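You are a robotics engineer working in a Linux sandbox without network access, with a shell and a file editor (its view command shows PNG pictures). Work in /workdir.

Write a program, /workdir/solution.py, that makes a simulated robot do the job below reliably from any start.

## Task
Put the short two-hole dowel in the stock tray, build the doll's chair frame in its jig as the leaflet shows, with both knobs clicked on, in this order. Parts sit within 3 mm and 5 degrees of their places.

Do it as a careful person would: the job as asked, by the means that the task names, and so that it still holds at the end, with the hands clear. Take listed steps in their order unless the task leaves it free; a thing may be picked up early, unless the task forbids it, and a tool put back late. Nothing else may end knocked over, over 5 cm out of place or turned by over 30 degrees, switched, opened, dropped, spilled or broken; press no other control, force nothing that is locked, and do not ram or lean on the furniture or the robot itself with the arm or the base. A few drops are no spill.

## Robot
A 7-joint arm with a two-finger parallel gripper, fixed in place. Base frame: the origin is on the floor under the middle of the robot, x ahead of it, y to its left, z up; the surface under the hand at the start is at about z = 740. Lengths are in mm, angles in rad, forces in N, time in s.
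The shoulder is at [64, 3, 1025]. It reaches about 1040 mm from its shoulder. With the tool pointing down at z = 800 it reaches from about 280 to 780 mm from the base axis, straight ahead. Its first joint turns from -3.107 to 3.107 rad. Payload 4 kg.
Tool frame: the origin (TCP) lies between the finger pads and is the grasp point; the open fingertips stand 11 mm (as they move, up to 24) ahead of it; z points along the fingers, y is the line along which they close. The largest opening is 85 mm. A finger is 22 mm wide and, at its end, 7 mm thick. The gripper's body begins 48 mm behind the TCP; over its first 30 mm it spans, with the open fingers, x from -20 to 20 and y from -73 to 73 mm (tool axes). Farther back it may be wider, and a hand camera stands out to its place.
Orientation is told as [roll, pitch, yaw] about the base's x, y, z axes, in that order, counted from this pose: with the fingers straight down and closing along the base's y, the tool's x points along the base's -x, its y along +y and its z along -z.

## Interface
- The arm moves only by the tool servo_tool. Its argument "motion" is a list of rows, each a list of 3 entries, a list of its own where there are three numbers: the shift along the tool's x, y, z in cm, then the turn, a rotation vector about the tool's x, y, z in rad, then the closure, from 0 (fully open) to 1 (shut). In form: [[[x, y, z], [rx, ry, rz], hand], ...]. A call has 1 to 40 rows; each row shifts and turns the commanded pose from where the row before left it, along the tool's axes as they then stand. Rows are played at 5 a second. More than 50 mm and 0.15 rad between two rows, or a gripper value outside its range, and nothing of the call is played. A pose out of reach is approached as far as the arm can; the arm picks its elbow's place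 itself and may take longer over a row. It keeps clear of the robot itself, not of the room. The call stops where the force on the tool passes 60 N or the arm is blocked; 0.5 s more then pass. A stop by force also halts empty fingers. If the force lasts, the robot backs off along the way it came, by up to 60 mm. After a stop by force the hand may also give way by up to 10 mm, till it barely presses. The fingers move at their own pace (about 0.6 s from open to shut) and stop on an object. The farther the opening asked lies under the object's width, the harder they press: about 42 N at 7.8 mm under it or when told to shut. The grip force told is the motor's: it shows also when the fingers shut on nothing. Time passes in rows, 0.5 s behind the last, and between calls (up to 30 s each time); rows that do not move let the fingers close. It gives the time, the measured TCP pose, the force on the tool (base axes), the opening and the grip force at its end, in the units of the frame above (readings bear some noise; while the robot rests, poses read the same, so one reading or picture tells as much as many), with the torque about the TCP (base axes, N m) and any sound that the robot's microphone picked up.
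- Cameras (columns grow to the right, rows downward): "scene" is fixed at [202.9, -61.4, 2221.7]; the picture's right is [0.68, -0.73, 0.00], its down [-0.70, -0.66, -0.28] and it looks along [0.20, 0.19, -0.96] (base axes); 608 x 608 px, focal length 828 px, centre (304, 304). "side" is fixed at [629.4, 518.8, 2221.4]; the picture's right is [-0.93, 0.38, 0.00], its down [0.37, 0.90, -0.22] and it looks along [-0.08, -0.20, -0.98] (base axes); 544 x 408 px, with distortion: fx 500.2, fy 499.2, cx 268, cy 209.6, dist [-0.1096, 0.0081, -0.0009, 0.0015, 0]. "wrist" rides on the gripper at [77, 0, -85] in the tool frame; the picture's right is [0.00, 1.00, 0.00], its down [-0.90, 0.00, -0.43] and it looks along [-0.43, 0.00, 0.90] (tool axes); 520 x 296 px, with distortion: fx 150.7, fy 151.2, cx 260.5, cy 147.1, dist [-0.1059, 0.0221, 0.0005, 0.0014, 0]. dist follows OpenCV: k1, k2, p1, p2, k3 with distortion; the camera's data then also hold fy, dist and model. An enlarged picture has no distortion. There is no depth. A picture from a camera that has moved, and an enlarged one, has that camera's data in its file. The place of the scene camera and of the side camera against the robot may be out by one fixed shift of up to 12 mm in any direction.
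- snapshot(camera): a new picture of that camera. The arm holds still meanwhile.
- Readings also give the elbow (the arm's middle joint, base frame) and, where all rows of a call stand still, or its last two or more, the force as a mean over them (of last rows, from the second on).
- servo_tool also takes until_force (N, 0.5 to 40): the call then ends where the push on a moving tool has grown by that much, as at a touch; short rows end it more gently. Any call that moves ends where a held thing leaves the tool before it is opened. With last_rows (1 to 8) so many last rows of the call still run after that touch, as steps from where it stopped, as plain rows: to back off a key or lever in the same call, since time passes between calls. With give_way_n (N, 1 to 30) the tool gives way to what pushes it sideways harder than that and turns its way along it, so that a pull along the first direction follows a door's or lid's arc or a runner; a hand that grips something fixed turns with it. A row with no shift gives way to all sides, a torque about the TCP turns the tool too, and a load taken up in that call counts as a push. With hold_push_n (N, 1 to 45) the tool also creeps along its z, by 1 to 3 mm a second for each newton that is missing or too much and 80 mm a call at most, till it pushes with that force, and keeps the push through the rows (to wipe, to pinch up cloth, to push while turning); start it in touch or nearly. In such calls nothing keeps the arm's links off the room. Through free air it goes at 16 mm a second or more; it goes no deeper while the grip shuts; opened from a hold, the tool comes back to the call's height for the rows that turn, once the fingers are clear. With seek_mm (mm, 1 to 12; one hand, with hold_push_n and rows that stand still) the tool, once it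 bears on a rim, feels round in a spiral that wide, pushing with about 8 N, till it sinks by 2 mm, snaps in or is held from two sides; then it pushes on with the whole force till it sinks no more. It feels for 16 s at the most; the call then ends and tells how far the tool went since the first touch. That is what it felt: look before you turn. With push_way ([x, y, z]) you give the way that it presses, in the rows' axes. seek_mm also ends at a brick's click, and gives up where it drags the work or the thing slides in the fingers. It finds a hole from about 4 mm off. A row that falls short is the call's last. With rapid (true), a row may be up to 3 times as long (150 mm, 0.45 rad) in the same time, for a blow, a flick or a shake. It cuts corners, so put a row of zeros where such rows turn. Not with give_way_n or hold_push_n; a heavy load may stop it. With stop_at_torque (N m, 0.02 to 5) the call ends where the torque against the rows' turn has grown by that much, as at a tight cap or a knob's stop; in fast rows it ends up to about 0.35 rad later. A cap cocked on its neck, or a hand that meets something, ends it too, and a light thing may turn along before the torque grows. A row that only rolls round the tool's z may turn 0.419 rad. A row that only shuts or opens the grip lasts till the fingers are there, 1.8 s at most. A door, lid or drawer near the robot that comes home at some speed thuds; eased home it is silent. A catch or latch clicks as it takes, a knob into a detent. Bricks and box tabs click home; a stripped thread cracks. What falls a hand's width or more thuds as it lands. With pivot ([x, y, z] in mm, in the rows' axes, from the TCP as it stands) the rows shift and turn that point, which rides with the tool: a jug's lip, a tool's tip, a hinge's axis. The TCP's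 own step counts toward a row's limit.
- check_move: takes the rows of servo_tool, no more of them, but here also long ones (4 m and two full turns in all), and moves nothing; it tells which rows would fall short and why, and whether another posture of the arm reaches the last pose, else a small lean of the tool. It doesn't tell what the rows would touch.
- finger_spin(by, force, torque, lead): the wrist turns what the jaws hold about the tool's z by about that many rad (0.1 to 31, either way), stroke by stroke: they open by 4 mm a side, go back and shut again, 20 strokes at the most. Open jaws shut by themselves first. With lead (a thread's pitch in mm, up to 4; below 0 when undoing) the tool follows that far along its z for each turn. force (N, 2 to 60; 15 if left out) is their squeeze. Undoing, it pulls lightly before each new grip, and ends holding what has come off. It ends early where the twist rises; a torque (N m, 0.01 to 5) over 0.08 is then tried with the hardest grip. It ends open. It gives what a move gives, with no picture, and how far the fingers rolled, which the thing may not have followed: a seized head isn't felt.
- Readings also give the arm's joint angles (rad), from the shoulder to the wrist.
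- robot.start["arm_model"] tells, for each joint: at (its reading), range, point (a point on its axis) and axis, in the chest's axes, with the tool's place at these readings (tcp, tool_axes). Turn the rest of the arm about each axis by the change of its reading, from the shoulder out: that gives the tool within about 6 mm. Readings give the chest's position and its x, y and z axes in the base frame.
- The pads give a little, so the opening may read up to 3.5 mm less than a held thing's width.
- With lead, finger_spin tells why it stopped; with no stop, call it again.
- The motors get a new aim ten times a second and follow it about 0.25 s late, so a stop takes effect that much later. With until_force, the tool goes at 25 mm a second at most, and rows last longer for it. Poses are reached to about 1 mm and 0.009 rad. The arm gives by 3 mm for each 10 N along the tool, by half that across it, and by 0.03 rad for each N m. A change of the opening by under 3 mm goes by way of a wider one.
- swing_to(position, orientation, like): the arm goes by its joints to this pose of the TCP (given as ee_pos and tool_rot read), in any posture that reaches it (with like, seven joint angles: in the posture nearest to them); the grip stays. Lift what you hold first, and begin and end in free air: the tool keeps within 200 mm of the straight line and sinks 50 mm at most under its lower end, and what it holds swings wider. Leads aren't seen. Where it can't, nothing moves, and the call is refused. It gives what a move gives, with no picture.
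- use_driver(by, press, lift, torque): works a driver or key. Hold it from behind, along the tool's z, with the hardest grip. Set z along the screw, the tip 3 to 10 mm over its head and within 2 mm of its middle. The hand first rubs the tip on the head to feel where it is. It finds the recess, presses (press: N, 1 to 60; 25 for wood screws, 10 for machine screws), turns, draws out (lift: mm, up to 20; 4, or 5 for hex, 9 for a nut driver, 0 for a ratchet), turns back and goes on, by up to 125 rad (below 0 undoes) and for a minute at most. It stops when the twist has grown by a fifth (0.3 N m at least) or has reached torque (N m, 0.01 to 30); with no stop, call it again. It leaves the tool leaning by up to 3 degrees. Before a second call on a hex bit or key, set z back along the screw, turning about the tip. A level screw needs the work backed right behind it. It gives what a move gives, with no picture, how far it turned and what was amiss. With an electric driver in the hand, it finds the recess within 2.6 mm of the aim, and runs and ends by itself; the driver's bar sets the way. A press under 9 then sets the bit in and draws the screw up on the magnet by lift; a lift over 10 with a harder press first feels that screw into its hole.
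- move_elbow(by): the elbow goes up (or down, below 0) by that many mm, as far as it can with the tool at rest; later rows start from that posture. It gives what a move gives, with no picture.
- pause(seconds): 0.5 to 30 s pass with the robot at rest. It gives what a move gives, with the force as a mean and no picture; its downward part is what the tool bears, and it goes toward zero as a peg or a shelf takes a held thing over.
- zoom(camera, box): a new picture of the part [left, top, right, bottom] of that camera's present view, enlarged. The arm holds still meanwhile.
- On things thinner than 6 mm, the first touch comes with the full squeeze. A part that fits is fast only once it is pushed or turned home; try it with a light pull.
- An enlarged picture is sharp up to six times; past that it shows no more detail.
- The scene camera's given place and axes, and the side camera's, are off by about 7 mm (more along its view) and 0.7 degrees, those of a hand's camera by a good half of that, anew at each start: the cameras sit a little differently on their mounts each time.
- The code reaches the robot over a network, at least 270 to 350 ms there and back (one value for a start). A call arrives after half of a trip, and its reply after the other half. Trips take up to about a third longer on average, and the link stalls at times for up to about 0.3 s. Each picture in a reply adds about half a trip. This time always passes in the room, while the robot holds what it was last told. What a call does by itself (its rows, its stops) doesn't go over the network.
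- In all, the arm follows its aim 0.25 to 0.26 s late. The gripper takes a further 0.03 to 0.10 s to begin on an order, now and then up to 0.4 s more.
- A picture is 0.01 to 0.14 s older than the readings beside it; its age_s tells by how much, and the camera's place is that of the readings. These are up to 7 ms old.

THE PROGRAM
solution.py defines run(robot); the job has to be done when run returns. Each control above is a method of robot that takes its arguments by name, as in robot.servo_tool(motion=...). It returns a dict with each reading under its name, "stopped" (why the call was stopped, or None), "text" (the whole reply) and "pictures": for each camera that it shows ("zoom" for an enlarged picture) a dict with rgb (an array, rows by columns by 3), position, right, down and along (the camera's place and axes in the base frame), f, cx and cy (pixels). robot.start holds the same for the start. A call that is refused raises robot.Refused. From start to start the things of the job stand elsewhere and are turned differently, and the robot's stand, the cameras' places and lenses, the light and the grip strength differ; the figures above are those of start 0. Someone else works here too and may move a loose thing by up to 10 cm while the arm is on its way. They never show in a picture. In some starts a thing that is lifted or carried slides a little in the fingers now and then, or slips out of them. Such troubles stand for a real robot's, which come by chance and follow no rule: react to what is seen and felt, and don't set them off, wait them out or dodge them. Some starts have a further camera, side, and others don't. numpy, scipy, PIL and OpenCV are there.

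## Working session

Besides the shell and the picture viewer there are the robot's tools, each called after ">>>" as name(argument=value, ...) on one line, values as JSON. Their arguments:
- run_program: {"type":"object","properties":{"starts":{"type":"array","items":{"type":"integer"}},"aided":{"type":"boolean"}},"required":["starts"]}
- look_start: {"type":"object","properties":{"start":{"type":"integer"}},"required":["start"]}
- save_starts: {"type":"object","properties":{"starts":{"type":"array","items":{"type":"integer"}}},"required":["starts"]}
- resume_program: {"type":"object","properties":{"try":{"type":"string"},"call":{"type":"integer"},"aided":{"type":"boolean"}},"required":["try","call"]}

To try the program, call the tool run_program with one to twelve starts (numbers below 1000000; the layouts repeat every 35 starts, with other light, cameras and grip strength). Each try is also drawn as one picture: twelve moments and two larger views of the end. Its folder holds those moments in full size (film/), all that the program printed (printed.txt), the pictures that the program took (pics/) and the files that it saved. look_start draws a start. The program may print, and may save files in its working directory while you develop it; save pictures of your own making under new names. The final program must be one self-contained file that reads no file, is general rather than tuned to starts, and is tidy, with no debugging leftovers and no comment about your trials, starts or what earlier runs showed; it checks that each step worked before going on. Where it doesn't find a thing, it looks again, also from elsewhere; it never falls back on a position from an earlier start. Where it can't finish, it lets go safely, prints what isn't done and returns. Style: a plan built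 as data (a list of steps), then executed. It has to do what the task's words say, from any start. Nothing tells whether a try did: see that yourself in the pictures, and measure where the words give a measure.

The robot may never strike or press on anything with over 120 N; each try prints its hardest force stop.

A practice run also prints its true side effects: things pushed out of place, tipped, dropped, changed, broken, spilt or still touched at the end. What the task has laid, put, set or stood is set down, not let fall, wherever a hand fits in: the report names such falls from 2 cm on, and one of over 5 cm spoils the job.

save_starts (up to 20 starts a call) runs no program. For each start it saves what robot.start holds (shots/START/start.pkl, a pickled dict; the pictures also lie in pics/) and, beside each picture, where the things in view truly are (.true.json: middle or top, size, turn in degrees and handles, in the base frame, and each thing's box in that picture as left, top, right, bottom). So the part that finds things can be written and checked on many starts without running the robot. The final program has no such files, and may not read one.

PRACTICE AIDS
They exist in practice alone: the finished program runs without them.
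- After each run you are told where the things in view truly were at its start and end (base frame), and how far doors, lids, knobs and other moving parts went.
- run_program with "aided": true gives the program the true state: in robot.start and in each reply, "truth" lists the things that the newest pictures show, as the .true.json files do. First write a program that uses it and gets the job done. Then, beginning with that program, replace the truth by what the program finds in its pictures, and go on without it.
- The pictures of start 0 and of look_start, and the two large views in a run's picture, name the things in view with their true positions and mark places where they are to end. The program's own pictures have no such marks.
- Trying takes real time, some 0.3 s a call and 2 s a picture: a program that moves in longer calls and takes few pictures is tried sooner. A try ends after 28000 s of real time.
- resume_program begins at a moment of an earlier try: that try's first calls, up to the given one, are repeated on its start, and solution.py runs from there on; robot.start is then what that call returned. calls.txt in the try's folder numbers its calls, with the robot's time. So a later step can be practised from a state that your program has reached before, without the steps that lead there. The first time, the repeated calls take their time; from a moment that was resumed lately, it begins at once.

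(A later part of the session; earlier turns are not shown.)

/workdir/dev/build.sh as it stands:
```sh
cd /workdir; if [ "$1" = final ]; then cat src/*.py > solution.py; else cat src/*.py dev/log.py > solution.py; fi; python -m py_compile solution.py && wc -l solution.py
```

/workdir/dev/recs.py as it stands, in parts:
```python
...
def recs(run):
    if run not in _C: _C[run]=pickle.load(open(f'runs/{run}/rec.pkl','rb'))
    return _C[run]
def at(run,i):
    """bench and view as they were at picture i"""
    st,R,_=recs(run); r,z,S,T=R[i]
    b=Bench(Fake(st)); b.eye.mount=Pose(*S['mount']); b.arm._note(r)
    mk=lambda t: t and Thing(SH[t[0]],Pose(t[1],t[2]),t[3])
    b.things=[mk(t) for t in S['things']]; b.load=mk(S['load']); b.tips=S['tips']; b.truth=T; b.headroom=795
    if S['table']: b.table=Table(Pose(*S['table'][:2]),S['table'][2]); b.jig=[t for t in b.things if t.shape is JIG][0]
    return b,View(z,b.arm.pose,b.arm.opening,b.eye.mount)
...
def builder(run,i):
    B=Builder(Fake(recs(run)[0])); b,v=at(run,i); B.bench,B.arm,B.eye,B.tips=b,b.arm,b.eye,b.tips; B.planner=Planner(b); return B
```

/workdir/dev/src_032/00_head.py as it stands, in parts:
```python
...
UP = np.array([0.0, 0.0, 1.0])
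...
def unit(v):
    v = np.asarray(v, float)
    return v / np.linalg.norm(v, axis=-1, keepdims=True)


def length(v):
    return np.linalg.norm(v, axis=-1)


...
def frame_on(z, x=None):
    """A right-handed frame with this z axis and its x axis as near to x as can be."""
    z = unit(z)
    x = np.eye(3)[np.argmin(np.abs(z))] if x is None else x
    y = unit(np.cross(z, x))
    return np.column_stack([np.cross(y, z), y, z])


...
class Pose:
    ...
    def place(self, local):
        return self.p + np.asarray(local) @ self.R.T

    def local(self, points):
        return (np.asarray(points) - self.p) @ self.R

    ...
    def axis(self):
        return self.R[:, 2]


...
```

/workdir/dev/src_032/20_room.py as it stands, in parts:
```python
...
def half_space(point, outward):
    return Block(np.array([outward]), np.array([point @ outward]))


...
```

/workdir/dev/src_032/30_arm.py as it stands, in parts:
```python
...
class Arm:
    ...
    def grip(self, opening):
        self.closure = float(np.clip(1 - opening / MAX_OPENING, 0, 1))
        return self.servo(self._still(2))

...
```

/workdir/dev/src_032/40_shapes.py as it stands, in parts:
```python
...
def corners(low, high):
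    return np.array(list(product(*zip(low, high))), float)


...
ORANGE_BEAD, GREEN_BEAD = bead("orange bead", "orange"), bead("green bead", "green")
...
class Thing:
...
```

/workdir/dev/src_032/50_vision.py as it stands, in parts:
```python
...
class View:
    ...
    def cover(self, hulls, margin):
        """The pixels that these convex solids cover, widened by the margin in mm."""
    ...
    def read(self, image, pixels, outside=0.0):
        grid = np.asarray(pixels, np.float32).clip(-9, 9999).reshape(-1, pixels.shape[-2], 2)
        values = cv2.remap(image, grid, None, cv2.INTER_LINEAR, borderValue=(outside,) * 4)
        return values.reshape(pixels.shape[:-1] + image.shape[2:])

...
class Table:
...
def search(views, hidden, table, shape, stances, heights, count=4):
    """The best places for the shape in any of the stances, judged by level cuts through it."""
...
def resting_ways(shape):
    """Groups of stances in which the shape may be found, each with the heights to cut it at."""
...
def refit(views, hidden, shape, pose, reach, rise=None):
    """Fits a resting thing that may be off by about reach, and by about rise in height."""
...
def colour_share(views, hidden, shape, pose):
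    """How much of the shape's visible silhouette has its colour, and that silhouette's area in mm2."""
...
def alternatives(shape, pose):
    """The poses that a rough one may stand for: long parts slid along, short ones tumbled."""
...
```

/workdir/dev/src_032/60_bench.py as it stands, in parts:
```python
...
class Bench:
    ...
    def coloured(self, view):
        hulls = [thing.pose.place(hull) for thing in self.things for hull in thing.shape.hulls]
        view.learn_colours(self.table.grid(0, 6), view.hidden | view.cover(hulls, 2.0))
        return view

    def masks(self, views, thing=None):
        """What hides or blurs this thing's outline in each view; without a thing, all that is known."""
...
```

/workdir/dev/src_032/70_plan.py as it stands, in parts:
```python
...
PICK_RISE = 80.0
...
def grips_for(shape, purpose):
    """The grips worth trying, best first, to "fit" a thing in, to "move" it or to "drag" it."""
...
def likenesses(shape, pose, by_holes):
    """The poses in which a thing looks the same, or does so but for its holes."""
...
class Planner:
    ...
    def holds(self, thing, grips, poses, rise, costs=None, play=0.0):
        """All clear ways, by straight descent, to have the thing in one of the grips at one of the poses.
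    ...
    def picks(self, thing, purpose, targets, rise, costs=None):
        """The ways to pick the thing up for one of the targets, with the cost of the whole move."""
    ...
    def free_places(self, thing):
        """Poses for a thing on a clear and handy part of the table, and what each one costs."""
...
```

View /tmp/a.png

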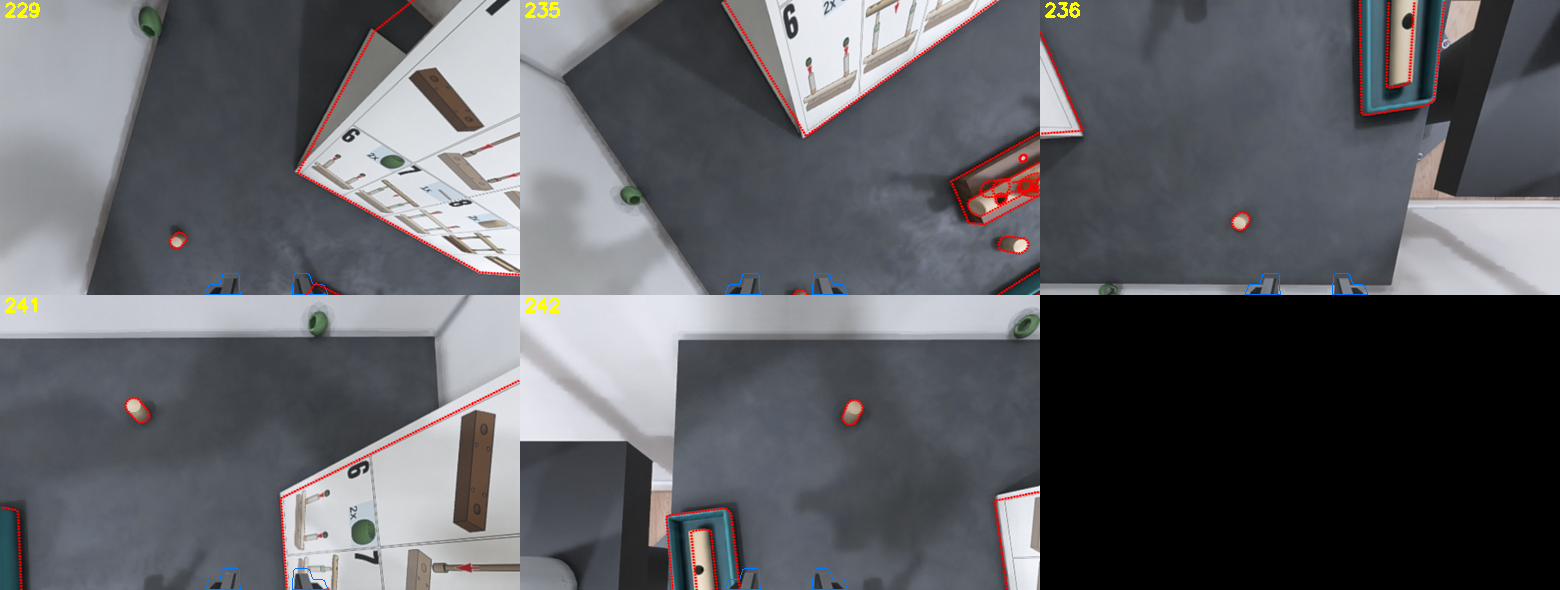

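```bash
cd /workdir; grep -n "#3[01][0-9]\|#32[0-9]" runs/032_start233/log.txt | cut -c1-220 | head -70; grep -h "left the tool" -A0 runs/0[23]*/printed.txt | wc -l; grep -l "left the tool\|not in the fingers" runs/0[23]*/printed.txt
```

```text
713: 771.5 #300        . servo_tool 3  [ 441.3 -151.2 1052. ] F [ 0.2  0.3 -0.1] w 33.3 0.1  
714: 771.5 #300        > measure  <green bead [ 499.8 -238.3  897.6]> 0
715: 771.5 #301          . zoom rec 74
716: 771.5 #301        < measure Fit([ 500.1 -238.3  897.6] ax[  0.  -0. 100.] sup 0.95 n65) 
717: 771.5 #301      < inspect Pose([ 500.1 -238.3  897.6] ax[  0.  -0. 100.]) 
718: 771.5 #301      > see_tips  thread the first green bead on Pose([ 500.1 -238.3  897.6] ax[  0.  -0. 100.])
719: 771.5 #302        . zoom rec 75
720: 771.5 #302        tip 0 0.74 90 [-0.2  0.4  0. ]
721: 771.5 #303        . zoom rec 76
722: 771.5 #303        tip 0 0.82 91 [-0.   0.7  0. ]
723: 771.5 #303    < attempt  cpu 6
724: 771.5 #303  < carry_out  cpu 6
725: 771.5 #303  > carry_out  thread the second green bead on
726: 771.5 #303    > attempt  thread the second green bead on
727: 771.5 #303      > fetch  thread the second green bead on
728: 771.5 #303        > picks  <green bead [580.9 -57.5 750.6]> fit [72] 89.0
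729: 771.5 #303        < picks [70] 
730: 771.5 #303        > pick_up  [70] False
731: 771.5 #303          > take_hold  [70] False
732: 775.6 #304            . servo_tool 2  [ 441.3 -151.2 1052.1] F [ 0.3 -0.1  0. ] w 33.3 0.1  
733: 775.6 #304            > travel  [70]
734: 785.0 #305              . swing_to 0  [600.  -51.2 910.2] F [ 0.2 -0.8  0.1] w 33.3 0.1  
735: 786.3 #306              . swing_to 0  [583.1 -53.3 848.5] F [ 0.4 -1.2  0.4] w 33.3 0.1  
736: 786.3 #306            < travel Hold(lean 30 roll 0 p[-4.5  0.  17.5] tilt 30 yroll -0 cost 3.3 q[ 0.1  0.9  0.   1.2  0.4  1.4 -2.4]) 
737: 787.7 #307            . servo_tool 3  [583.2 -53.5 848.5] F [-0.2  0.2 -0.1] w 33.3 0.1  
738: 787.7 #307            > confirm  <green bead [580.9 -57.5 750.6]>
739: 787.7 #307              > gone_from_view 
740: 787.7 #308                . zoom rec 77
741: 787.7 #308              < gone_from_view [] 
742: 787.7 #308              > measure  <green bead [580.9 -57.5 750.6]> 0
743: 787.7 #309                . zoom rec 78
744: 787.7 #309              < measure Fit([580.8 -57.1 750.6] ax[ -0.  -0. 100.] sup 1.00 n200) 
745: 790.3 #310            . servo_tool 4  [581.9 -53.7 811.3] F [ 0.   0.1 -0.7] w 33.3 0.1  
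746: 793.1 #311            . servo_tool 10 {'until_force': 5} [583.5 -53.8 775.3] F [ 0.6 -0.7 -0.7] w 33.3 0.0  
747: 794.9 #312            . servo_tool 5 {'until_force': 4} [585.4 -52.8 769. ] F [-0.1  0.2 -0.7] w 33.3 0.1  
748: 794.9 #312            > measure  <green bead [580.8 -57.1 750.6]>
749: 794.9 #313              . zoom rec 79
750: 794.9 #313            < measure Fit([581.2 -57.2 750.8] ax[ -0.  -0. 100.] sup 0.96 n237) 
751: 796.8 #314            . servo_tool 2  [585.3 -52.9 769. ] F [ 0.   0.1 -0.1] w 25.7 36.7  
752: 796.8 #314          < take_hold Hold(lean 30 roll 0 p[-4.5  0.  17.5] tilt 30 yroll -0 cost 3.3 q[ 0.1  0.9  0.   1.2  0.4  1.4 -2.4]) 
753: 799.4 #315          . servo_tool 9  [584.9 -53.6 849. ] F [-0.   0.1  0. ] w 25.7 36.4  
754: 799.4 #315        < pick_up True 
755: 799.4 #315      > fit_in  thread the second green bead on
756: 799.4 #315        > carry_to  [72] 89.0
757: 799.4 #315          > travel  [61]
758: 802.6 #316            . swing_to 0  [ 501.9  -56.3 1073.1] F [-0.1  0.9 -0.4] w 13.1 0.1 the held thing left the tool; the commanded pose is now the measured one {'heard': 'thud'}
759: 802.6 #316          ! travel a swing was stopped: the held thing left the tool; the commanded pose is now the measured one
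760: 802.6 #316        ! carry_to a swing was stopped: the held thing left the tool; the commanded pose is now the measured one
761: 802.6 #316      ! fit_in a swing was stopped: the held thing left the tool; the commanded pose is now the measured one
762: 802.6 #316    ! attempt a swing was stopped: the held thing left the tool; the commanded pose is now the measured one
763: 802.6 #316    > attempt  thread the second green bead on
764: 802.6 #316      > recover  thread the second green bead on
765: 804.0 #317        . servo_tool 3  [ 502.   -56.1 1073. ] F [ 0.  -0.1 -0.1] w 13.1 0.0  
766: 804.0 #317        > let_go  30
767: 805.4 #318          . servo_tool 2  [ 502.   -56.1 1073.1] F [ 0.  -0.2 -0.1] w 33.3 0.1  
768: 807.2 #319          . servo_tool 5  [ 501.6  -56.  1104.4] F [-0.   0.1 -0. ] w 33.3 0.0  
769: 807.2 #319      > inspect  thread the second green bead on
770: 807.2 #319        > travel  [18]
771: 815.2 #320          . swing_to 0  [ 441.6 -151.6 1052.4] F [ 0.1 -0.5 -0.9] w 33.3 0.0  
772: 815.2 #320        < travel  
773: 816.6 #321        . servo_tool 3  [ 441.6 -151.6 1052.4] F [-0.3 -0.2 -0.3] w 33.3 0.1  
774: 816.6 #321        > measure  <green bead [499.9 -62.3 897.6]> 0
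775: 816.6 #322          . zoom rec 80
776: 816.6 #322        < measure Fit([502.1 -65.4 897.6] ax[  0.   0. 100.] sup 0.55 n75) 
777: 816.6 #322        > travel  [8]
778: 822.8 #323          . swing_to 0  [ 399.5 -198.5  998.6] F [ 0.1 -0.2  0.5] w 33.3 0.1  
779: 822.8 #323        < travel  
780: 824.2 #324        . servo_tool 3  [ 399.4 -198.6  998.5] F [-0.1 -0.2  0. ] w 33.3 0.1  
781: 824.2 #324        > measure  <green bead [499.9 -62.3 897.6]> 0
782: 824.2 #325          . zoom rec 81
20
runs/020_start20/printed.txt
runs/026_start14/printed.txt
runs/026_start7/printed.txt
runs/028_start26/printed.txt
runs/028_start30/printed.txt
runs/029_start210/printed.txt
runs/029_start211/printed.txt
runs/029_start216/printed.txt
runs/032_start233/printed.txt
runs/032_start235/printed.txt
```

```bash
cd /workdir; cat dev/common.py; cat > /tmp/w.py <<'E'
exec(open('/workdir/dev/recs.py').read())
run='032_start233'
R=recs(run)[1]
print(len(R))
def off_top(self, view, overhang=0, sides=-14):
    x,y=self.half
    return 1 - view.cover([self.pose.place(corners((-x-sides, -y - overhang, 0), (x +sides, y +sides, 0)))], 0)
for ids in (range(229,235),range(235,241),range(241,247)):
    b,_=at(run,ids[0]); V=[b.coloured(at(run,i)[1]) for i in ids]; H=b.masks(V)
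    Table.off_top=lambda s,v,o=0: off_top(s,v,o,45)
    area=Table(b.table.pose,b.table.half+20)
    E=[m|b.table.off_top(v,40) for v,m in zip(V,H)]
    for st,h in resting_ways(GREEN_BEAD):
        for score,rough in search(V,E,area,GREEN_BEAD,st,h):
            ms=[refit(V,H,GREEN_BEAD,refit(V,H,GREEN_BEAD,p,9).pose,4) for p in alternatives(GREEN_BEAD,rough)]
            m=max(ms,key=lambda o:o.count*(o.support-.6))
            print(round(score,2),rough.p.round(),m.pose.p.round(1),b.table.pose.local(m.pose.p).round(1),(m.pose.axis@b.table.pose.R).round(2),round(m.support,2),m.count,colour_share(V,H,GREEN_BEAD,m.pose))
print(b.table.half,b.table.pose.p, b.arm.kin.shoulder)
E
python /tmp/w.py
```

```text
import pickle,sys,json,glob,time,os
from PIL import Image
os.chdir('/workdir')
for _f in sorted(glob.glob('/workdir/src/*.py')): exec(compile(open(_f).read(),_f,'exec'))
np.set_printoptions(precision=2,suppress=True,linewidth=170)
def truth(i):
    i%=35
    s=pickle.load(open(f'shots/{i}/start.pkl','rb'));T={}
    for c in s['pictures']:
        for t in json.load(open(f'shots/{i}/pics/000_{c}.true.json'))['things']:
            T[(t['name'],tuple(t.get('centre',t.get('top'))))]=t
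    return s,list(T.values())
def pose_of(r): return Pose(np.array(r['ee_pos']),Rotation.from_euler('xyz',r['tool_rot']).as_matrix()@DOWNWARD)
def cam_of(c): return Pose(np.array(c['position']),np.column_stack([c['right'],c['down'],c['along']]))
def draw(view,things,s=2,col=(255,0,0),im=None):
    if im is None:
        im=cv2.resize(view.rgb,None,fx=s,fy=s,interpolation=cv2.INTER_CUBIC)
        cs,_=cv2.findContours(cv2.resize(view.hidden,None,fx=s,fy=s),cv2.RETR_LIST,cv2.CHAIN_APPROX_SIMPLE); cv2.drawContours(im,cs,-1,(0,120,255),1)
    for t in things:
        P,n,pol=outline(view,t.shape,t.pose)
        for u in (view.project(t.pose.place(P))+0.5)*s-0.5:
            if abs(u).max()<5000: cv2.circle(im,(int(round(u[0]*16)),int(round(u[1]*16))),10,col,-1,cv2.LINE_AA,4)
    return im
def sheet(ims,cols,path='/tmp/a.png'):
    h=max(i.shape[0] for i in ims);w=max(i.shape[1] for i in ims)
    W=np.zeros((h*((len(ims)+cols-1)//cols),w*cols,3),np.uint8)
    for j,i in enumerate(ims): W[j//cols*h:j//cols*h+i.shape[0],j%cols*w:j%cols*w+i.shape[1]]=i
    Image.fromarray(W).save(path)
247
0.77 [750. 386. 751.] [750.2 385.9 752.3] [-538.1  164.1   12.7] [-0.12  0.96 -0.26] 0.9 29 (np.float64(0.8505351063636805), np.float64(986.504058514584))
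0.23 [491. 252. 751.] [491.  251.9 750.6] [-402.  -94.   11.] [0. 0. 1.] 0.0 0 (np.float64(0.0), np.float64(21.398343579555263))
0.23 [408. -63. 751.] [408.5 -63.4 750.6] [ -86. -174.   11.] [0. 0. 1.] 0.0 0 (np.float64(0.0), np.float64(80.96619770994207))
0.16 [ 501. -238.  751.] [ 501.1 -238.2  750.6] [ 88. -80.  11.] [0. 0. 1.] 0.0 0 (np.float64(0.0), np.float64(25.18188079501308))
0.61 [750. 386. 751.] [749.7 386.5 751.9] [-538.6  163.6   12.4] [-0.34  0.82 -0.47] 0.9 58 (np.float64(0.7671763256603737), np.float64(1433.1325939942612))
0.24 [408. -61. 751.] [408.5 -61.4 750.6] [ -88. -174.   11.] [0. 0. 1.] 0.0 0 (np.float64(0.0), np.float64(22.053790686414736))
0.19 [489. 252. 751.] [489.  251.9 750.6] [-402.  -96.   11.] [0. 0. 1.] 0.0 0 (np.float64(0.0), np.float64(4.86192047441939))
0.18 [500. -62. 751.] [500.5 -62.2 750.6] [-88. -82.  11.] [0. 0. 1.] 0.0 0 (np.float64(0.0), np.float64(90.57727287823656))
0.63 [750. 386. 751.] [750.1 386.4 750.8] [-538.6  164.    11.2] [-0.34  0.82 -0.46] 0.94 77 (np.float64(0.8005392935468227), np.float64(2007.353009716222))
0.2 [409. -59. 751.] [408.5 -59.4 750.6] [ -90. -174.   11.] [0. 0. 1.] 0.0 0 (np.float64(0.0), np.float64(25.453766257407914))
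0.2 [489. 252. 751.] [489.  251.9 750.6] [-402.  -96.   11.] [0. 0. 1.] 0.0 0 (np.float64(0.0), np.float64(22.623478960900435))
0.17 [ 393. -541.  751.] [ 392.6 -541.3  750.6] [ 392. -186.   11.] [0. 0. 1.] 0.0 0 (np.float64(0.0), np.float64(138.38399478239552))
[530. 350.] [ 581.78 -150.82  739.58] [  60.     -0.01 1024.8 ]
```

```bash
cd /workdir; cat > /tmp/w2.py <<'E'
exec(open('/workdir/dev/recs.py').read())
run='032_start233'
B=builder(run,241); b=B.bench
ax=b.table.pose.R@unit([-0.34,0.82,-0.46])
for name,ax in (('true',ax),('along',b.table.pose.R[:,1]),('across',b.table.pose.R[:,0]),('up',UP),('diag',b.table.pose.R@unit([1,1,0.2]))):
  for out in (22,26):
    b.things=[t for t in b.things if t.shape is not GREEN_BEAD or t.fixed]
    th=Thing(GREEN_BEAD,Pose(np.array([750.1,386.4,750.8]),frame_on(ax,UP if name!='up' else None))); b.things.append(th)
    Table.walls=lambda self:[half_space(self.pose.place(side * (*(self.half+out), 0)), -self.pose.R @ side) for side in np.array([(1, 0, 0), (-1, 0, 0), (0, 1, 0)])]
    places,costs=B.planner.free_places(th)
    h=B.planner.holds(th,grips_for(GREEN_BEAD,'move'),likenesses(GREEN_BEAD,th.pose,False),PICK_RISE)
    P=B.planner.picks(th,'move',places,PICK_RISE,costs)
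    print(name,out,len(h),len(P),[ (x.grip.pose.p,round(np.degrees(np.arccos(-x.tool.R[2,2]))),round(x.cost,1)) for x in sorted(P,key=lambda x:x.cost)[:2]])
print(length(np.array([750,386,751])-b.arm.kin.shoulder))
E
python /tmp/w2.py
```

```text
true 22 0 0 []
true 26 0 0 []
along 22 2 2 [(array([-9,  0, 24]), 30, np.float64(13.0)), (array([-9,  0, 24]), 30, np.float64(13.4))]
along 26 4 4 [(array([-5,  0, 24]), 30, np.float64(12.8)), (array([-9,  0, 24]), 30, np.float64(12.9))]
across 22 0 0 []
across 26 0 0 []
up 22 0 0 []
up 26 0 0 []
diag 22 0 0 []
diag 26 0 0 []
836.7028768589241
```

```bash
cd /workdir; diff -r src dev/src_032 && sh dev/build.sh
```

```text
2113 solution.py
```

>>> run_program(starts=[241,242,243,244,245,246,247,248,249,250,251,252])

```text
start 241: the program ran to its end; ended at 1021 s after 401 calls; force stops 0; side effects: none; picture: runs/033_start241/film.png
truly, at the start (base frame, mm): short two-hole dowel middle [681.0, -24.0, 765.0], turned -34.0 degrees; stock tray inside top [386.0, 283.0, 745.0], turned 143.0 degrees; knobbed rod middle [743.0, 63.0, 758.0], turned 55.0 degrees; four-hole rail middle [712.0, 23.0, 765.0], turned -34.0 degrees; frame bead middle [539.0, 508.0, 751.0], turned 56.0 degrees; frame bead middle [346.0, 517.0, 751.0], turned 34.0 degrees; corded sleeve middle [653.0, 463.0, 774.0], turned -114.0 degrees; knobbed rod middle [772.0, 105.0, 758.0], turned 55.0 degrees; four-hole rail middle [799.0, 149.0, 765.0], turned -34.0 degrees; frame bead middle [407.0, 431.0, 751.0], turned -136.0 degrees; frame bead middle [566.0, 247.0, 751.0], turned -172.0 degrees; corded sleeve middle [276.0, 642.0, 774.0], turned 42.0 degrees; end knob middle [222.0, 422.0, 752.0], turned 89.0 degrees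; end knob middle [502.0, 633.0, 752.0], turned 134.0 degrees; long dowel rest middle [740.0, 63.0, 748.0], turned -34.0 degrees
truly, at the end (base frame, mm): short two-hole dowel middle [386.0, 282.0, 758.0], turned -37.0 degrees; stock tray inside top [386.0, 283.0, 745.0], turned 143.0 degrees; knobbed rod middle [504.0, 416.0, 847.0], turned 87.0 degrees; four-hole rail middle [566.0, 353.0, 785.0], turned -45.0 degrees; frame bead middle [504.0, 416.0, 808.0], turned 57.0 degrees; frame bead middle [629.0, 291.0, 898.0], turned -6.0 degrees; corded sleeve middle [628.0, 291.0, 853.0], turned -134.0 degrees; knobbed rod middle [628.0, 291.0, 847.0], turned 45.0 degrees; four-hole rail middle [566.0, 353.0, 922.0], turned -45.0 degrees; frame bead middle [628.0, 291.0, 808.0], turned -127.0 degrees; frame bead middle [504.0, 416.0, 898.0], turned -163.0 degrees; corded sleeve middle [503.0, 416.0, 853.0], turned 12.0 degrees; end knob middle [504.0, 416.0, 948.0], turned 29.0 degrees; end knob middle [628.0, 291.0, 948.0], turned 74.0 degrees; stock tray middle [386.0, 283.0, 755.0], turned 143.0 degrees; long dowel rest middle [739.0, 63.0, 748.0], turned -34.0 degrees
t 1020.8 calls 401 pics 101

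start 242: the program ran to its end; ended at 1621 s after 663 calls; force stops 0; side effects: none; picture: runs/033_start242/film.png
truly, at the start (base frame, mm): short two-hole dowel middle [580.0, 118.0, 765.0], turned -63.0 degrees; stock tray inside top [203.0, 367.0, 745.0], turned -54.0 degrees; knobbed rod middle [677.0, 163.0, 758.0], turned 26.0 degrees; four-hole rail middle [630.0, 143.0, 765.0], turned -63.0 degrees; frame bead middle [377.0, 569.0, 751.0], turned -30.0 degrees; frame bead middle [297.0, 445.0, 751.0], turned -16.0 degrees; corded sleeve middle [269.0, 766.0, 774.0], turned 134.0 degrees; knobbed rod middle [722.0, 186.0, 758.0], turned 26.0 degrees; four-hole rail middle [858.0, 182.0, 753.0], turned 107.0 degrees; frame bead middle [346.0, 716.0, 751.0], turned 48.0 degrees; frame bead middle [566.0, 426.0, 751.0], turned -138.0 degrees; corded sleeve middle [276.0, 498.0, 774.0], turned 124.0 degrees; end knob middle [324.0, 541.0, 752.0], turned 126.0 degrees; end knob middle [263.0, 618.0, 752.0], turned 42.0 degrees; stock tray middle [203.0, 367.0, 755.0], turned -54.0 degrees
truly, at the end (base frame, mm): short two-hole dowel middle [202.0, 365.0, 758.0], turned -54.0 degrees; stock tray inside top [203.0, 367.0, 745.0], turned -54.0 degrees; knobbed rod middle [397.0, 451.0, 847.0], turned 99.0 degrees; four-hole rail middle [459.0, 389.0, 785.0], turned -45.0 degrees; frame bead middle [397.0, 451.0, 808.0], turned -61.0 degrees; frame bead middle [522.0, 326.0, 898.0], turned -36.0 degrees; corded sleeve middle [522.0, 326.0, 853.0], turned 57.0 degrees; knobbed rod middle [522.0, 326.0, 847.0], turned -23.0 degrees; four-hole rail middle [459.0, 389.0, 922.0], turned -45.0 degrees; frame bead middle [522.0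, 327.0, 808.0], turned -52.0 degrees; frame bead middle [397.0, 451.0, 898.0], turned -117.0 degrees; corded sleeve middle [397.0, 452.0, 853.0], turned 124.0 degrees; end knob middle [159.0, 612.0, 752.0], turned -80.0 degrees; end knob middle [522.0, 326.0, 948.0], turned 2.0 degrees; stock tray middle [203.0, 367.0, 755.0], turned -54.0 degrees
thread the upper rail on by its inner holes: seen from close by, the rail needs another grip
thread the upper rail on by its inner holes: the rail had to be moved first
click the second knob on: a swing was stopped: the held thing left the tool; the commanded pose is now the measured one
click the second knob on: the knob cannot be gripped where it lies
click the second knob on: the knob cannot be gripped where it lies
click the second knob on: the knob cannot be gripped where it lies
click the second knob on: the knob cannot be gripped where it lies
click the second knob on: the knob cannot be gripped where it lies
click the second knob on: the knob cannot be gripped where it lies
click the second knob on: the knob cannot be gripped where it lies
click the second knob on: the knob cannot be gripped where it lies
click the second knob on: the knob cannot be gripped where it lies
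Stopped: all attempts to click the second knob on failed. Not done: click the second knob on.
t 1620.3 calls 558 pics 139

start 243: the program ran to its end; ended at 1095 s after 411 calls; force stops 0; side effects: none; picture: runs/033_start243/film.png
truly, at the start (base frame, mm): short two-hole dowel middle [545.0, -75.0, 765.0], turned -46.0 degrees; stock tray inside top [262.0, 262.0, 745.0], turned -45.0 degrees; knobbed rod middle [624.0, -3.0, 758.0], turned 44.0 degrees; four-hole rail middle [585.0, -36.0, 765.0], turned -46.0 degrees; frame bead middle [438.0, 117.0, 751.0], turned 24.0 degrees; frame bead middle [298.0, 498.0, 751.0], turned -179.0 degrees; corded sleeve middle [326.0, 385.0, 774.0], turned 52.0 degrees; knobbed rod middle [661.0, 33.0, 758.0], turned 44.0 degrees; four-hole rail middle [695.0, 70.0, 765.0], turned -46.0 degrees; frame bead middle [231.0, 507.0, 751.0], turned -139.0 degrees; frame bead middle [95.0, 428.0, 751.0], turned 112.0 degrees; corded sleeve middle [370.0, 464.0, 774.0], turned -120.0 degrees; end knob middle [250.0, 410.0, 752.0], turned -107.0 degrees; end knob middle [497.0, 454.0, 752.0], turned 45.0 degrees; stock tray middle [262.0, 262.0, 755.0], turned -45.0 degrees
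truly, at the end (base frame, mm): short two-hole dowel middle [261.0, 260.0, 758.0], turned -45.0 degrees; stock tray inside top [262.0, 262.0, 745.0], turned -45.0 degrees; knobbed rod middle [397.0, 381.0, 847.0], turned 99.0 degrees; four-hole rail middle [459.0, 318.0, 922.0], turned -45.0 degrees; frame bead middle [397.0, 381.0, 808.0], turned 65.0 degrees; frame bead middle [522.0, 256.0, 898.0], turned 150.0 degrees; corded sleeve middle [397.0, 381.0, 853.0], turned 62.0 degrees; knobbed rod middle [522.0, 256.0, 847.0], turned 102.0 degrees; four-hole rail middle [459.0, 319.0, 785.0], turned -45.0 degrees; frame bead middle [522.0, 256.0, 808.0], turned -179.0 degrees; frame bead middle [397.0, 380.0, 898.0], turned 52.0 degrees; corded sleeve middle [522.0, 256.0, 853.0], turned -140.0 degrees; end knob middle [397.0, 381.0, 948.0], turned -146.0 degrees; end knob middle [522.0, 256.0, 948.0], turned 5.0 degrees; stock tray middle [262.0, 262.0, 755.0], turned -45.0 degrees; long dowel rest middle [620.0, -3.0, 748.0], turned -46.0 degrees
t 1094.0 calls 411 pics 103

start 244: the program ran to its end; ended at 1059 s after 410 calls; force stops 0; side effects: none; picture: runs/033_start244/film.png
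truly, at the start (base frame, mm): short two-hole dowel middle [589.0, -117.0, 765.0], turned -39.0 degrees; stock tray inside top [505.0, 420.0, 745.0], turned 140.0 degrees; knobbed rod middle [659.0, -36.0, 758.0], turned 50.0 degrees; four-hole rail middle [625.0, -74.0, 765.0], turned -39.0 degrees; frame bead middle [142.0, 549.0, 751.0], turned -138.0 degrees; frame bead middle [206.0, 582.0, 751.0], turned -180.0 degrees; corded sleeve middle [324.0, 303.0, 774.0], turned 118.0 degrees; knobbed rod middle [691.0, 3.0, 758.0], turned 50.0 degrees; four-hole rail middle [771.0, 167.0, 753.0], turned 125.0 degrees; frame bead middle [258.0, 286.0, 751.0], turned 155.0 degrees; frame bead middle [120.0, 408.0, 751.0], turned 110.0 degrees; corded sleeve middle [356.0, 341.0, 774.0], turned 130.0 degrees; end knob middle [243.0, 364.0, 752.0], turned 69.0 degrees; end knob middle [375.0, 279.0, 752.0], turned 47.0 degrees; stock tray middle [505.0, 420.0, 755.0], turned 140.0 degrees
truly, at the end (base frame, mm): short two-hole dowel middle [506.0, 420.0, 758.0], turned -40.0 degrees; stock tray inside top [505.0, 420.0, 745.0], turned 140.0 degrees; knobbed rod middle [433.0, 346.0, 847.0], turned 103.0 degrees; four-hole rail middle [495.0, 283.0, 785.0], turned 135.0 degrees; frame bead middle [557.0, 221.0, 808.0], turned -166.0 degrees; frame bead middle [557.0, 221.0, 898.0], turned 141.0 degrees; corded sleeve middle [557.0, 221.0, 853.0], turned 71.0 degrees; knobbed rod middle [557.0, 221.0, 847.0], turned 99.0 degrees; four-hole rail middle [495.0, 283.0, 922.0], turned 135.0 degrees; frame bead middle [432.0, 346.0, 808.0], turned 175.0 degrees; frame bead middle [433.0, 345.0, 898.0], turned 41.0 degrees; corded sleeve middle [432.0, 345.0, 853.0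], turned 129.0 degrees; end knob middle [557.0, 221.0, 948.0], turned -21.0 degrees; end knob middle [432.0, 346.0, 948.0], turned 27.0 degrees; stock tray middle [505.0, 420.0, 755.0], turned 140.0 degrees; long dowel rest middle [655.0, -36.0, 748.0], turned -39.0 degrees
t 1058.4 calls 409 pics 101

start 245: the program ran to its end; ended at 1124 s after 435 calls; force stops 0; side effects: none; picture: runs/033_start245/film.png
truly, at the start (base frame, mm): short two-hole dowel middle [610.0, -92.0, 753.0], turned 136.0 degrees; stock tray inside top [266.0, 287.0, 745.0], turned -51.0 degrees; knobbed rod middle [786.0, 121.0, 758.0], turned 49.0 degrees; four-hole rail middle [751.0, 84.0, 765.0], turned -41.0 degrees; frame bead middle [256.0, 552.0, 751.0], turned 80.0 degrees; frame bead middle [224.0, 465.0, 751.0], turned 151.0 degrees; corded sleeve middle [545.0, 516.0, 774.0], turned 150.0 degrees; knobbed rod middle [820.0, 159.0, 758.0], turned 49.0 degrees; four-hole rail middle [898.0, 217.0, 753.0], turned -51.0 degrees; frame bead middle [400.0, 432.0, 751.0], turned -21.0 degrees; frame bead middle [371.0, 389.0, 751.0], turned -126.0 degrees; corded sleeve middle [305.0, 511.0, 774.0], turned -90.0 degrees; end knob middle [335.0, 453.0, 752.0], turned -171.0 degrees; end knob middle [349.0, 655.0, 752.0], turned 67.0 degrees; stock tray middle [266.0, 287.0, 755.0], turned -51.0 degrees
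truly, at the end (base frame, mm): short two-hole dowel middle [266.0, 286.0, 758.0], turned 129.0 degrees; stock tray inside top [266.0, 287.0, 745.0], turned -51.0 degrees; knobbed rod middle [468.0, 381.0, 847.0], turned 68.0 degrees; four-hole rail middle [530.0, 319.0, 785.0], turned -45.0 degrees; frame bead middle [593.0, 256.0, 808.0], turned 29.0 degrees; frame bead middle [468.0, 381.0, 898.0], turned 91.0 degrees; corded sleeve middle [593.0, 256.0, 853.0], turned 111.0 degrees; knobbed rod middle [593.0, 256.0, 847.0], turned 45.0 degrees; four-hole rail middle [530.0, 319.0, 922.0], turned -45.0 degrees; frame bead middle [468.0, 381.0, 808.0], turned -31.0 degrees; frame bead middle [593.0, 257.0, 898.0], turned -136.0 degrees; corded sleeve middle [468.0, 380.0, 853.0], turned -110.0 degrees; end knob middle [468.0, 381.0, 948.0], turned 159.0 degrees; end knob middle [593.0, 256.0, 948.0], turned -14.0 degrees; stock tray middle [266.0, 287.0, 755.0], turned -51.0 degrees; long dowel rest middle [782.0, 120.0, 748.0], turned -41.0 degrees
thread the upper rail on by its inner holes: the rail had to be moved first
t 1123.4 calls 433 pics 107

start 246: the program ran to its end; ended at 1056 s after 405 calls; force stops 0; side effects: none; picture: runs/033_start246/film.png
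truly, at the start (base frame, mm): short two-hole dowel middle [596.0, -39.0, 753.0], turned 105.0 degrees; stock tray inside top [400.0, 247.0, 745.0], turned -51.0 degrees; knobbed rod middle [756.0, -29.0, 758.0], turned 25.0 degrees; four-hole rail middle [709.0, -49.0, 765.0], turned -64.0 degrees; frame bead middle [429.0, 570.0, 751.0], turned -83.0 degrees; frame bead middle [110.0, 410.0, 751.0], turned 48.0 degrees; corded sleeve middle [418.0, 363.0, 774.0], turned 107.0 degrees; knobbed rod middle [802.0, -7.0, 758.0], turned 25.0 degrees; four-hole rail middle [847.0, 18.0, 765.0], turned -64.0 degrees; frame bead middle [455.0, 490.0, 751.0], turned 71.0 degrees; frame bead middle [593.0, 450.0, 751.0], turned 49.0 degrees; corded sleeve middle [735.0, 262.0, 774.0], turned 48.0 degrees; end knob middle [700.0, 304.0, 752.0], turned 130.0 degrees; end knob middle [295.0, 507.0, 752.0], turned 6.0 degrees; long dowel rest middle [752.0, -28.0, 748.0], turned -64.0 degrees
truly, at the end (base frame, mm): short two-hole dowel middle [398.0, 244.0, 758.0], turned 130.0 degrees; stock tray inside top [400.0, 247.0, 745.0], turned -51.0 degrees; knobbed rod middle [504.0, 345.0, 847.0], turned 90.0 degrees; four-hole rail middle [566.0, 283.0, 785.0], turned -45.0 degrees; frame bead middle [504.0, 345.0, 808.0], turned -54.0 degrees; frame bead middle [504.0, 346.0, 898.0], turned -31.0 degrees; corded sleeve middle [504.0, 345.0, 853.0], turned 107.0 degrees; knobbed rod middle [628.0, 220.0, 847.0], turned 67.0 degrees; four-hole rail middle [566.0, 283.0, 922.0], turned -45.0 degrees; frame bead middle [628.0, 221.0, 808.0], turned 42.0 degrees; frame bead middle [628.0, 221.0, 898.0], turned 48.0 degrees; corded sleeve middle [628.0, 220.0, 853.0], turned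 58.0 degrees; end knob middle [628.0, 220.0, 948.0], turned 109.0 degrees; end knob middle [504.0, 345.0, 948.0], turned -34.0 degrees; stock tray middle [400.0, 247.0, 755.0], turned -51.0 degrees; long dowel rest middle [751.0, -28.0, 748.0], turned -64.0 degrees
t 1055.5 calls 405 pics 101

start 247: the program ran to its end; ended at 1127 s after 443 calls; force stops 0; side effects: none; picture: runs/033_start247/film.png
truly, at the start (base frame, mm): short two-hole dowel middle [622.0, -15.0, 753.0], turned 130.0 degrees; stock tray inside top [403.0, 262.0, 745.0], turned -45.0 degrees; knobbed rod middle [771.0, 60.0, 758.0], turned 45.0 degrees; four-hole rail middle [733.0, 26.0, 765.0], turned -45.0 degrees; frame bead middle [570.0, 528.0, 751.0], turned -38.0 degrees; frame bead middle [637.0, 456.0, 751.0], turned -116.0 degrees; corded sleeve middle [465.0, 404.0, 774.0], turned -102.0 degrees; knobbed rod middle [807.0, 96.0, 758.0], turned 45.0 degrees; four-hole rail middle [891.0, 173.0, 753.0], turned -38.0 degrees; frame bead middle [292.0, 511.0, 751.0], turned 129.0 degrees; frame bead middle [431.0, 565.0, 751.0], turned 43.0 degrees; corded sleeve middle [333.0, 592.0, 774.0], turned 80.0 degrees; end knob middle [279.0, 658.0, 752.0], turned -175.0 degrees; end knob middle [536.0, 278.0, 752.0], turned 8.0 degrees; stock tray middle [403.0, 262.0, 755.0], turned -45.0 degrees; long dowel rest middle [767.0, 60.0, 748.0], turned -45.0 degrees
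truly, at the end (base frame, mm): short two-hole dowel middle [402.0, 261.0, 758.0], turned 135.0 degrees; stock tray inside top [403.0, 262.0, 745.0], turned -45.0 degrees; knobbed rod middle [539.0, 381.0, 847.0], turned 68.0 degrees; four-hole rail middle [601.0, 319.0, 785.0], turned -45.0 degrees; frame bead middle [663.0, 257.0, 808.0], turned -68.0 degrees; frame bead middle [538.0, 381.0, 898.0], turned -86.0 degrees; corded sleeve middle [539.0, 382.0, 853.0], turned -102.0 degrees; knobbed rod middle [663.0, 257.0, 847.0], turned 44.0 degrees; four-hole rail middle [600.0, 319.0, 922.0], turned -45.0 degrees; frame bead middle [539.0, 381.0, 808.0], turned 109.0 degrees; frame bead middle [663.0, 257.0, 898.0], turned -8.0 degrees; corded sleeve middle [663.0, 257.0, 853.0], turned 20.0 degrees; end knob middle [539.0, 381.0, 948.0], turned 164.0 degrees; end knob middle [663.0, 257.0, 948.0], turned -21.0 degrees; stock tray middle [403.0, 262.0, 755.0], turned -45.0 degrees; long dowel rest middle [767.0, 60.0, 748.0], turned -45.0 degrees
thread the upper rail on by its inner holes: the rail had to be moved first
t 1126.4 calls 441 pics 109

start 248: the program ran to its end; ended at 1095 s after 415 calls; force stops 0; side effects: none; picture: runs/033_start248/film.png
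truly, at the start (base frame, mm): short two-hole dowel middle [566.0, -1.0, 753.0], turned -88.0 degrees; stock tray inside top [332.0, 191.0, 745.0], turned -45.0 degrees; knobbed rod middle [726.0, 10.0, 758.0], turned 20.0 degrees; four-hole rail middle [677.0, -6.0, 765.0], turned -69.0 degrees; frame bead middle [493.0, 419.0, 751.0], turned 111.0 degrees; frame bead middle [175.0, 453.0, 751.0], turned -171.0 degrees; corded sleeve middle [431.0, 229.0, 774.0], turned 82.0 degrees; knobbed rod middle [774.0, 28.0, 758.0], turned 20.0 degrees; four-hole rail middle [820.0, 48.0, 765.0], turned -69.0 degrees; frame bead middle [257.0, 456.0, 751.0], turned 112.0 degrees; frame bead middle [399.0, 370.0, 751.0], turned -113.0 degrees; corded sleeve middle [622.0, 290.0, 774.0], turned -50.0 degrees; end knob middle [491.0, 141.0, 752.0], turned -126.0 degrees; end knob middle [252.0, 575.0, 752.0], turned -16.0 degrees; stock tray middle [332.0, 191.0, 755.0], turned -45.0 degrees; chair frame leaflet middle [705.0, 467.0, 873.0], turned -37.0 degrees
truly, at the end (base frame, mm): short two-hole dowel middle [334.0, 191.0, 758.0], turned -45.0 degrees; stock tray inside top [332.0, 191.0, 745.0], turned -45.0 degrees; knobbed rod middle [468.0, 310.0, 847.0], turned 89.0 degrees; four-hole rail middle [530.0, 247.0, 785.0], turned -45.0 degrees; frame bead middle [592.0, 185.0, 808.0], turned 81.0 degrees; frame bead middle [592.0, 186.0, 898.0], turned 88.0 degrees; corded sleeve middle [467.0, 310.0, 853.0], turned 72.0 degrees; knobbed rod middle [592.0, 185.0, 847.0], turned 66.0 degrees; four-hole rail middle [530.0, 247.0, 922.0], turned -45.0 degrees; frame bead middle [468.0, 310.0, 808.0], turned 102.0 degrees; frame bead middle [468.0, 309.0, 898.0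], turned -113.0 degrees; corded sleeve middle [592.0, 185.0, 853.0], turned -60.0 degrees; end knob middle [468.0, 310.0, 948.0], turned -136.0 degrees; end knob middle [592.0, 185.0, 948.0], turned -105.0 degrees; stock tray middle [332.0, 191.0, 755.0], turned -45.0 degrees; long dowel rest middle [723.0, 12.0, 748.0], turned -69.0 degrees
t 1094.7 calls 413 pics 101

start 249: the program ran to its end; ended at 1046 s after 405 calls; force stops 0; side effects: none; picture: runs/033_start249/film.png
truly, at the start (base frame, mm): short two-hole dowel middle [574.0, -21.0, 765.0], turned -34.0 degrees; stock tray inside top [309.0, 282.0, 745.0], turned -51.0 degrees; knobbed rod middle [636.0, 66.0, 758.0], turned 55.0 degrees; four-hole rail middle [605.0, 26.0, 765.0], turned -34.0 degrees; frame bead middle [381.0, 488.0, 751.0], turned 112.0 degrees; frame bead middle [399.0, 340.0, 751.0], turned -104.0 degrees; corded sleeve middle [133.0, 508.0, 774.0], turned -123.0 degrees; knobbed rod middle [665.0, 108.0, 758.0], turned 55.0 degrees; four-hole rail middle [698.0, 336.0, 753.0], turned -43.0 degrees; frame bead middle [497.0, 478.0, 751.0], turned 162.0 degrees; frame bead middle [413.0, 415.0, 751.0], turned 19.0 degrees; corded sleeve middle [349.0, 547.0, 774.0], turned 87.0 degrees; end knob middle [198.0, 476.0, 752.0], turned -40.0 degrees; end knob middle [310.0, 666.0, 752.0], turned 100.0 degrees; long dowel rest middle [633.0, 66.0, 748.0], turned -34.0 degrees; stock tray middle [309.0, 282.0, 755.0], turned -51.0 degrees
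truly, at the end (base frame, mm): short two-hole dowel middle [311.0, 282.0, 758.0], turned -51.0 degrees; stock tray inside top [309.0, 282.0, 745.0], turned -51.0 degrees; knobbed rod middle [468.0, 381.0, 847.0], turned 90.0 degrees; four-hole rail middle [530.0, 319.0, 785.0], turned 135.0 degrees; frame bead middle [592.0, 256.0, 808.0], turned 62.0 degrees; frame bead middle [593.0, 256.0, 898.0], turned -143.0 degrees; corded sleeve middle [468.0, 380.0, 853.0], turned -172.0 degrees; knobbed rod middle [593.0, 256.0, 847.0], turned 68.0 degrees; four-hole rail middle [531.0, 318.0, 922.0], turned -45.0 degrees; frame bead middle [468.0, 380.0, 808.0], turned 174.0 degrees; frame bead middle [468.0, 380.0, 898.0], turned 19.0 degrees; corded sleeve middle [593.0, 256.0, 853.0], turned 47.0 degrees; end knob middle [468.0, 381.0, 948.0], turned -100.0 degrees; end knob middle [593.0, 256.0, 948.0], turned 11.0 degrees; stock tray middle [309.0, 282.0, 755.0], turned -51.0 degrees; long dowel rest middle [633.0, 65.0, 748.0], turned -34.0 degrees
t 1045.1 calls 404 pics 101

start 250: the program ran to its end; ended at 1217 s after 485 calls; force stops 0; side effects: none; picture: runs/033_start250/film.png
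truly, at the start (base frame, mm): short two-hole dowel middle [534.0, 94.0, 765.0], turned -40.0 degrees; stock tray inside top [261.0, 332.0, 745.0], turned -45.0 degrees; knobbed rod middle [604.0, 174.0, 758.0], turned 50.0 degrees; four-hole rail middle [489.0, 20.0, 753.0], turned 140.0 degrees; frame bead middle [314.0, 511.0, 751.0], turned -150.0 degrees; frame bead middle [380.0, 343.0, 751.0], turned -68.0 degrees; corded sleeve middle [536.0, 408.0, 774.0], turned -53.0 degrees; knobbed rod middle [637.0, 213.0, 758.0], turned 50.0 degrees; four-hole rail middle [763.0, 271.0, 753.0], turned -43.0 degrees; frame bead middle [453.0, 486.0, 751.0], turned -93.0 degrees; frame bead middle [472.0, 295.0, 751.0], turned 74.0 degrees; corded sleeve middle [173.0, 608.0, 774.0], turned 136.0 degrees; end knob middle [313.0, 652.0, 752.0], turned 70.0 degrees; end knob middle [332.0, 398.0, 752.0], turned 132.0 degrees; stock tray middle [261.0, 332.0, 755.0], turned -45.0 degrees; long dowel rest middle [601.0, 174.0, 748.0], turned -40.0 degrees
truly, at the end (base frame, mm): short two-hole dowel middle [263.0, 332.0, 758.0], turned -45.0 degrees; stock tray inside top [261.0, 332.0, 745.0], turned -45.0 degrees; knobbed rod middle [397.0, 451.0, 847.0], turned 107.0 degrees; four-hole rail middle [459.0, 389.0, 922.0], turned 135.0 degrees; frame bead middle [521.0, 327.0, 808.0], turned -160.0 degrees; frame bead middle [521.0, 327.0, 898.0], turned -79.0 degrees; corded sleeve middle [396.0, 451.0, 853.0], turned -24.0 degrees; knobbed rod middle [521.0, 327.0, 847.0], turned 90.0 degrees; four-hole rail middle [459.0, 389.0, 785.0], turned -45.0 degrees; frame bead middle [397.0, 451.0, 808.0], turned -113.0 degrees; frame bead middle [397.0, 452.0, 898.0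], turned 115.0 degrees; corded sleeve middle [521.0, 327.0, 853.0], turned 85.0 degrees; end knob middle [521.0, 327.0, 948.0], turned 1.0 degrees; end knob middle [397.0, 451.0, 948.0], turned 142.0 degrees; stock tray middle [261.0, 332.0, 755.0], turned -45.0 degrees; long dowel rest middle [602.0, 176.0, 748.0], turned -40.0 degrees
thread the lower rail on by its inner holes: the rail was not where it had been
thread the second orange bead on: the orange bead had to be moved first
t 1216.8 calls 455 pics 115

start 251: the program ran to its end; ended at 1046 s after 407 calls; force stops 0; side effects: none; picture: runs/033_start251/film.png
truly, at the start (base frame, mm): short two-hole dowel middle [562.0, 25.0, 765.0], turned -39.0 degrees; stock tray inside top [204.0, 361.0, 745.0], turned 129.0 degrees; knobbed rod middle [632.0, 107.0, 758.0], turned 51.0 degrees; four-hole rail middle [597.0, 69.0, 765.0], turned -39.0 degrees; frame bead middle [299.0, 458.0, 751.0], turned 108.0 degrees; frame bead middle [126.0, 577.0, 751.0], turned 155.0 degrees; corded sleeve middle [487.0, 292.0, 774.0], turned -158.0 degrees; knobbed rod middle [663.0, 147.0, 758.0], turned 51.0 degrees; four-hole rail middle [722.0, 268.0, 753.0], turned 134.0 degrees; frame bead middle [262.0, 631.0, 751.0], turned 52.0 degrees; frame bead middle [336.0, 506.0, 751.0], turned -78.0 degrees; corded sleeve middle [225.0, 593.0, 774.0], turned -106.0 degrees; end knob middle [189.0, 746.0, 752.0], turned -177.0 degrees; end knob middle [391.0, 309.0, 752.0], turned 32.0 degrees; long dowel rest middle [628.0, 107.0, 748.0], turned -39.0 degrees
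truly, at the end (base frame, mm): short two-hole dowel middle [205.0, 361.0, 758.0], turned -51.0 degrees; stock tray inside top [204.0, 361.0, 745.0], turned 129.0 degrees; knobbed rod middle [398.0, 451.0, 847.0], turned 99.0 degrees; four-hole rail middle [460.0, 388.0, 922.0], turned -45.0 degrees; frame bead middle [522.0, 326.0, 808.0], turned 118.0 degrees; frame bead middle [398.0, 451.0, 898.0], turned 105.0 degrees; corded sleeve middle [398.0, 451.0, 853.0], turned -148.0 degrees; knobbed rod middle [522.0, 327.0, 847.0], turned 112.0 degrees; four-hole rail middle [460.0, 389.0, 785.0], turned 135.0 degrees; frame bead middle [398.0, 451.0, 808.0], turned 2.0 degrees; frame bead middle [522.0, 327.0, 898.0], turned -78.0 degrees; corded sleeve middle [522.0, 326.0, 853.0], turned -156.0 degrees; end knob middle [398.0, 451.0, 948.0], turned 93.0 degrees; end knob middle [522.0, 327.0, 948.0], turned 52.0 degrees; stock tray middle [204.0, 361.0, 755.0], turned 129.0 degrees; chair frame leaflet middle [710.0, 547.0, 873.0], turned -45.0 degrees
t 1045.8 calls 407 pics 103

start 252: the program ran to its end; ended at 1355 s after 555 calls; force stops 0; side effects: none; picture: runs/033_start252/film.png
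truly, at the start (base frame, mm): short two-hole dowel middle [559.0, 44.0, 765.0], turned -40.0 degrees; stock tray inside top [254.0, 378.0, 745.0], turned 137.0 degrees; knobbed rod middle [630.0, 124.0, 758.0], turned 50.0 degrees; four-hole rail middle [796.0, 286.0, 753.0], turned 127.0 degrees; frame bead middle [480.0, 692.0, 751.0], turned -135.0 degrees; frame bead middle [391.0, 570.0, 751.0], turned -64.0 degrees; corded sleeve middle [357.0, 396.0, 774.0], turned 93.0 degrees; knobbed rod middle [663.0, 163.0, 758.0], turned 50.0 degrees; four-hole rail middle [694.0, 204.0, 765.0], turned -40.0 degrees; frame bead middle [325.0, 626.0, 751.0], turned -99.0 degrees; frame bead middle [442.0, 650.0, 751.0], turned 56.0 degrees; corded sleeve middle [257.0, 552.0, 774.0], turned 65.0 degrees; end knob middle [429.0, 387.0, 752.0], turned -24.0 degrees; end knob middle [561.0, 503.0, 752.0], turned -146.0 degrees; long dowel rest middle [627.0, 124.0, 748.0], turned -40.0 degrees
truly, at the end (base frame, mm): short two-hole dowel middle [254.0, 378.0, 758.0], turned -44.0 degrees; stock tray inside top [254.0, 378.0, 745.0], turned 137.0 degrees; knobbed rod middle [433.0, 487.0, 847.0], turned 112.0 degrees; four-hole rail middle [494.0, 425.0, 922.0], turned -45.0 degrees; frame bead middle [432.0, 487.0, 808.0], turned 165.0 degrees; frame bead middle [433.0, 488.0, 898.0], turned -53.0 degrees; corded sleeve middle [432.0, 488.0, 853.0], turned 65.0 degrees; knobbed rod middle [557.0, 362.0, 847.0], turned 68.0 degrees; four-hole rail middle [495.0, 424.0, 785.0], turned -45.0 degrees; frame bead middle [557.0, 362.0, 808.0], turned -137.0 degrees; frame bead middle [557.0, 362.0, 898.0], turned 10.0 degrees; corded sleeve middle [556.0, 362.0, 853.0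], turned 19.0 degrees; end knob middle [433.0, 487.0, 948.0], turned -4.0 degrees; end knob middle [557.0, 362.0, 948.0], turned -176.0 degrees; stock tray middle [254.0, 378.0, 755.0], turned 137.0 degrees; chair frame leaflet middle [727.0, 582.0, 873.0], turned -46.0 degrees
thread the upper rail on by its inner holes: the rail was not in its place
thread the upper rail on by its inner holes: the rail had to be moved first
thread the upper rail on by its inner holes: the rail had to be moved first
t 1354.1 calls 538 pics 136
```

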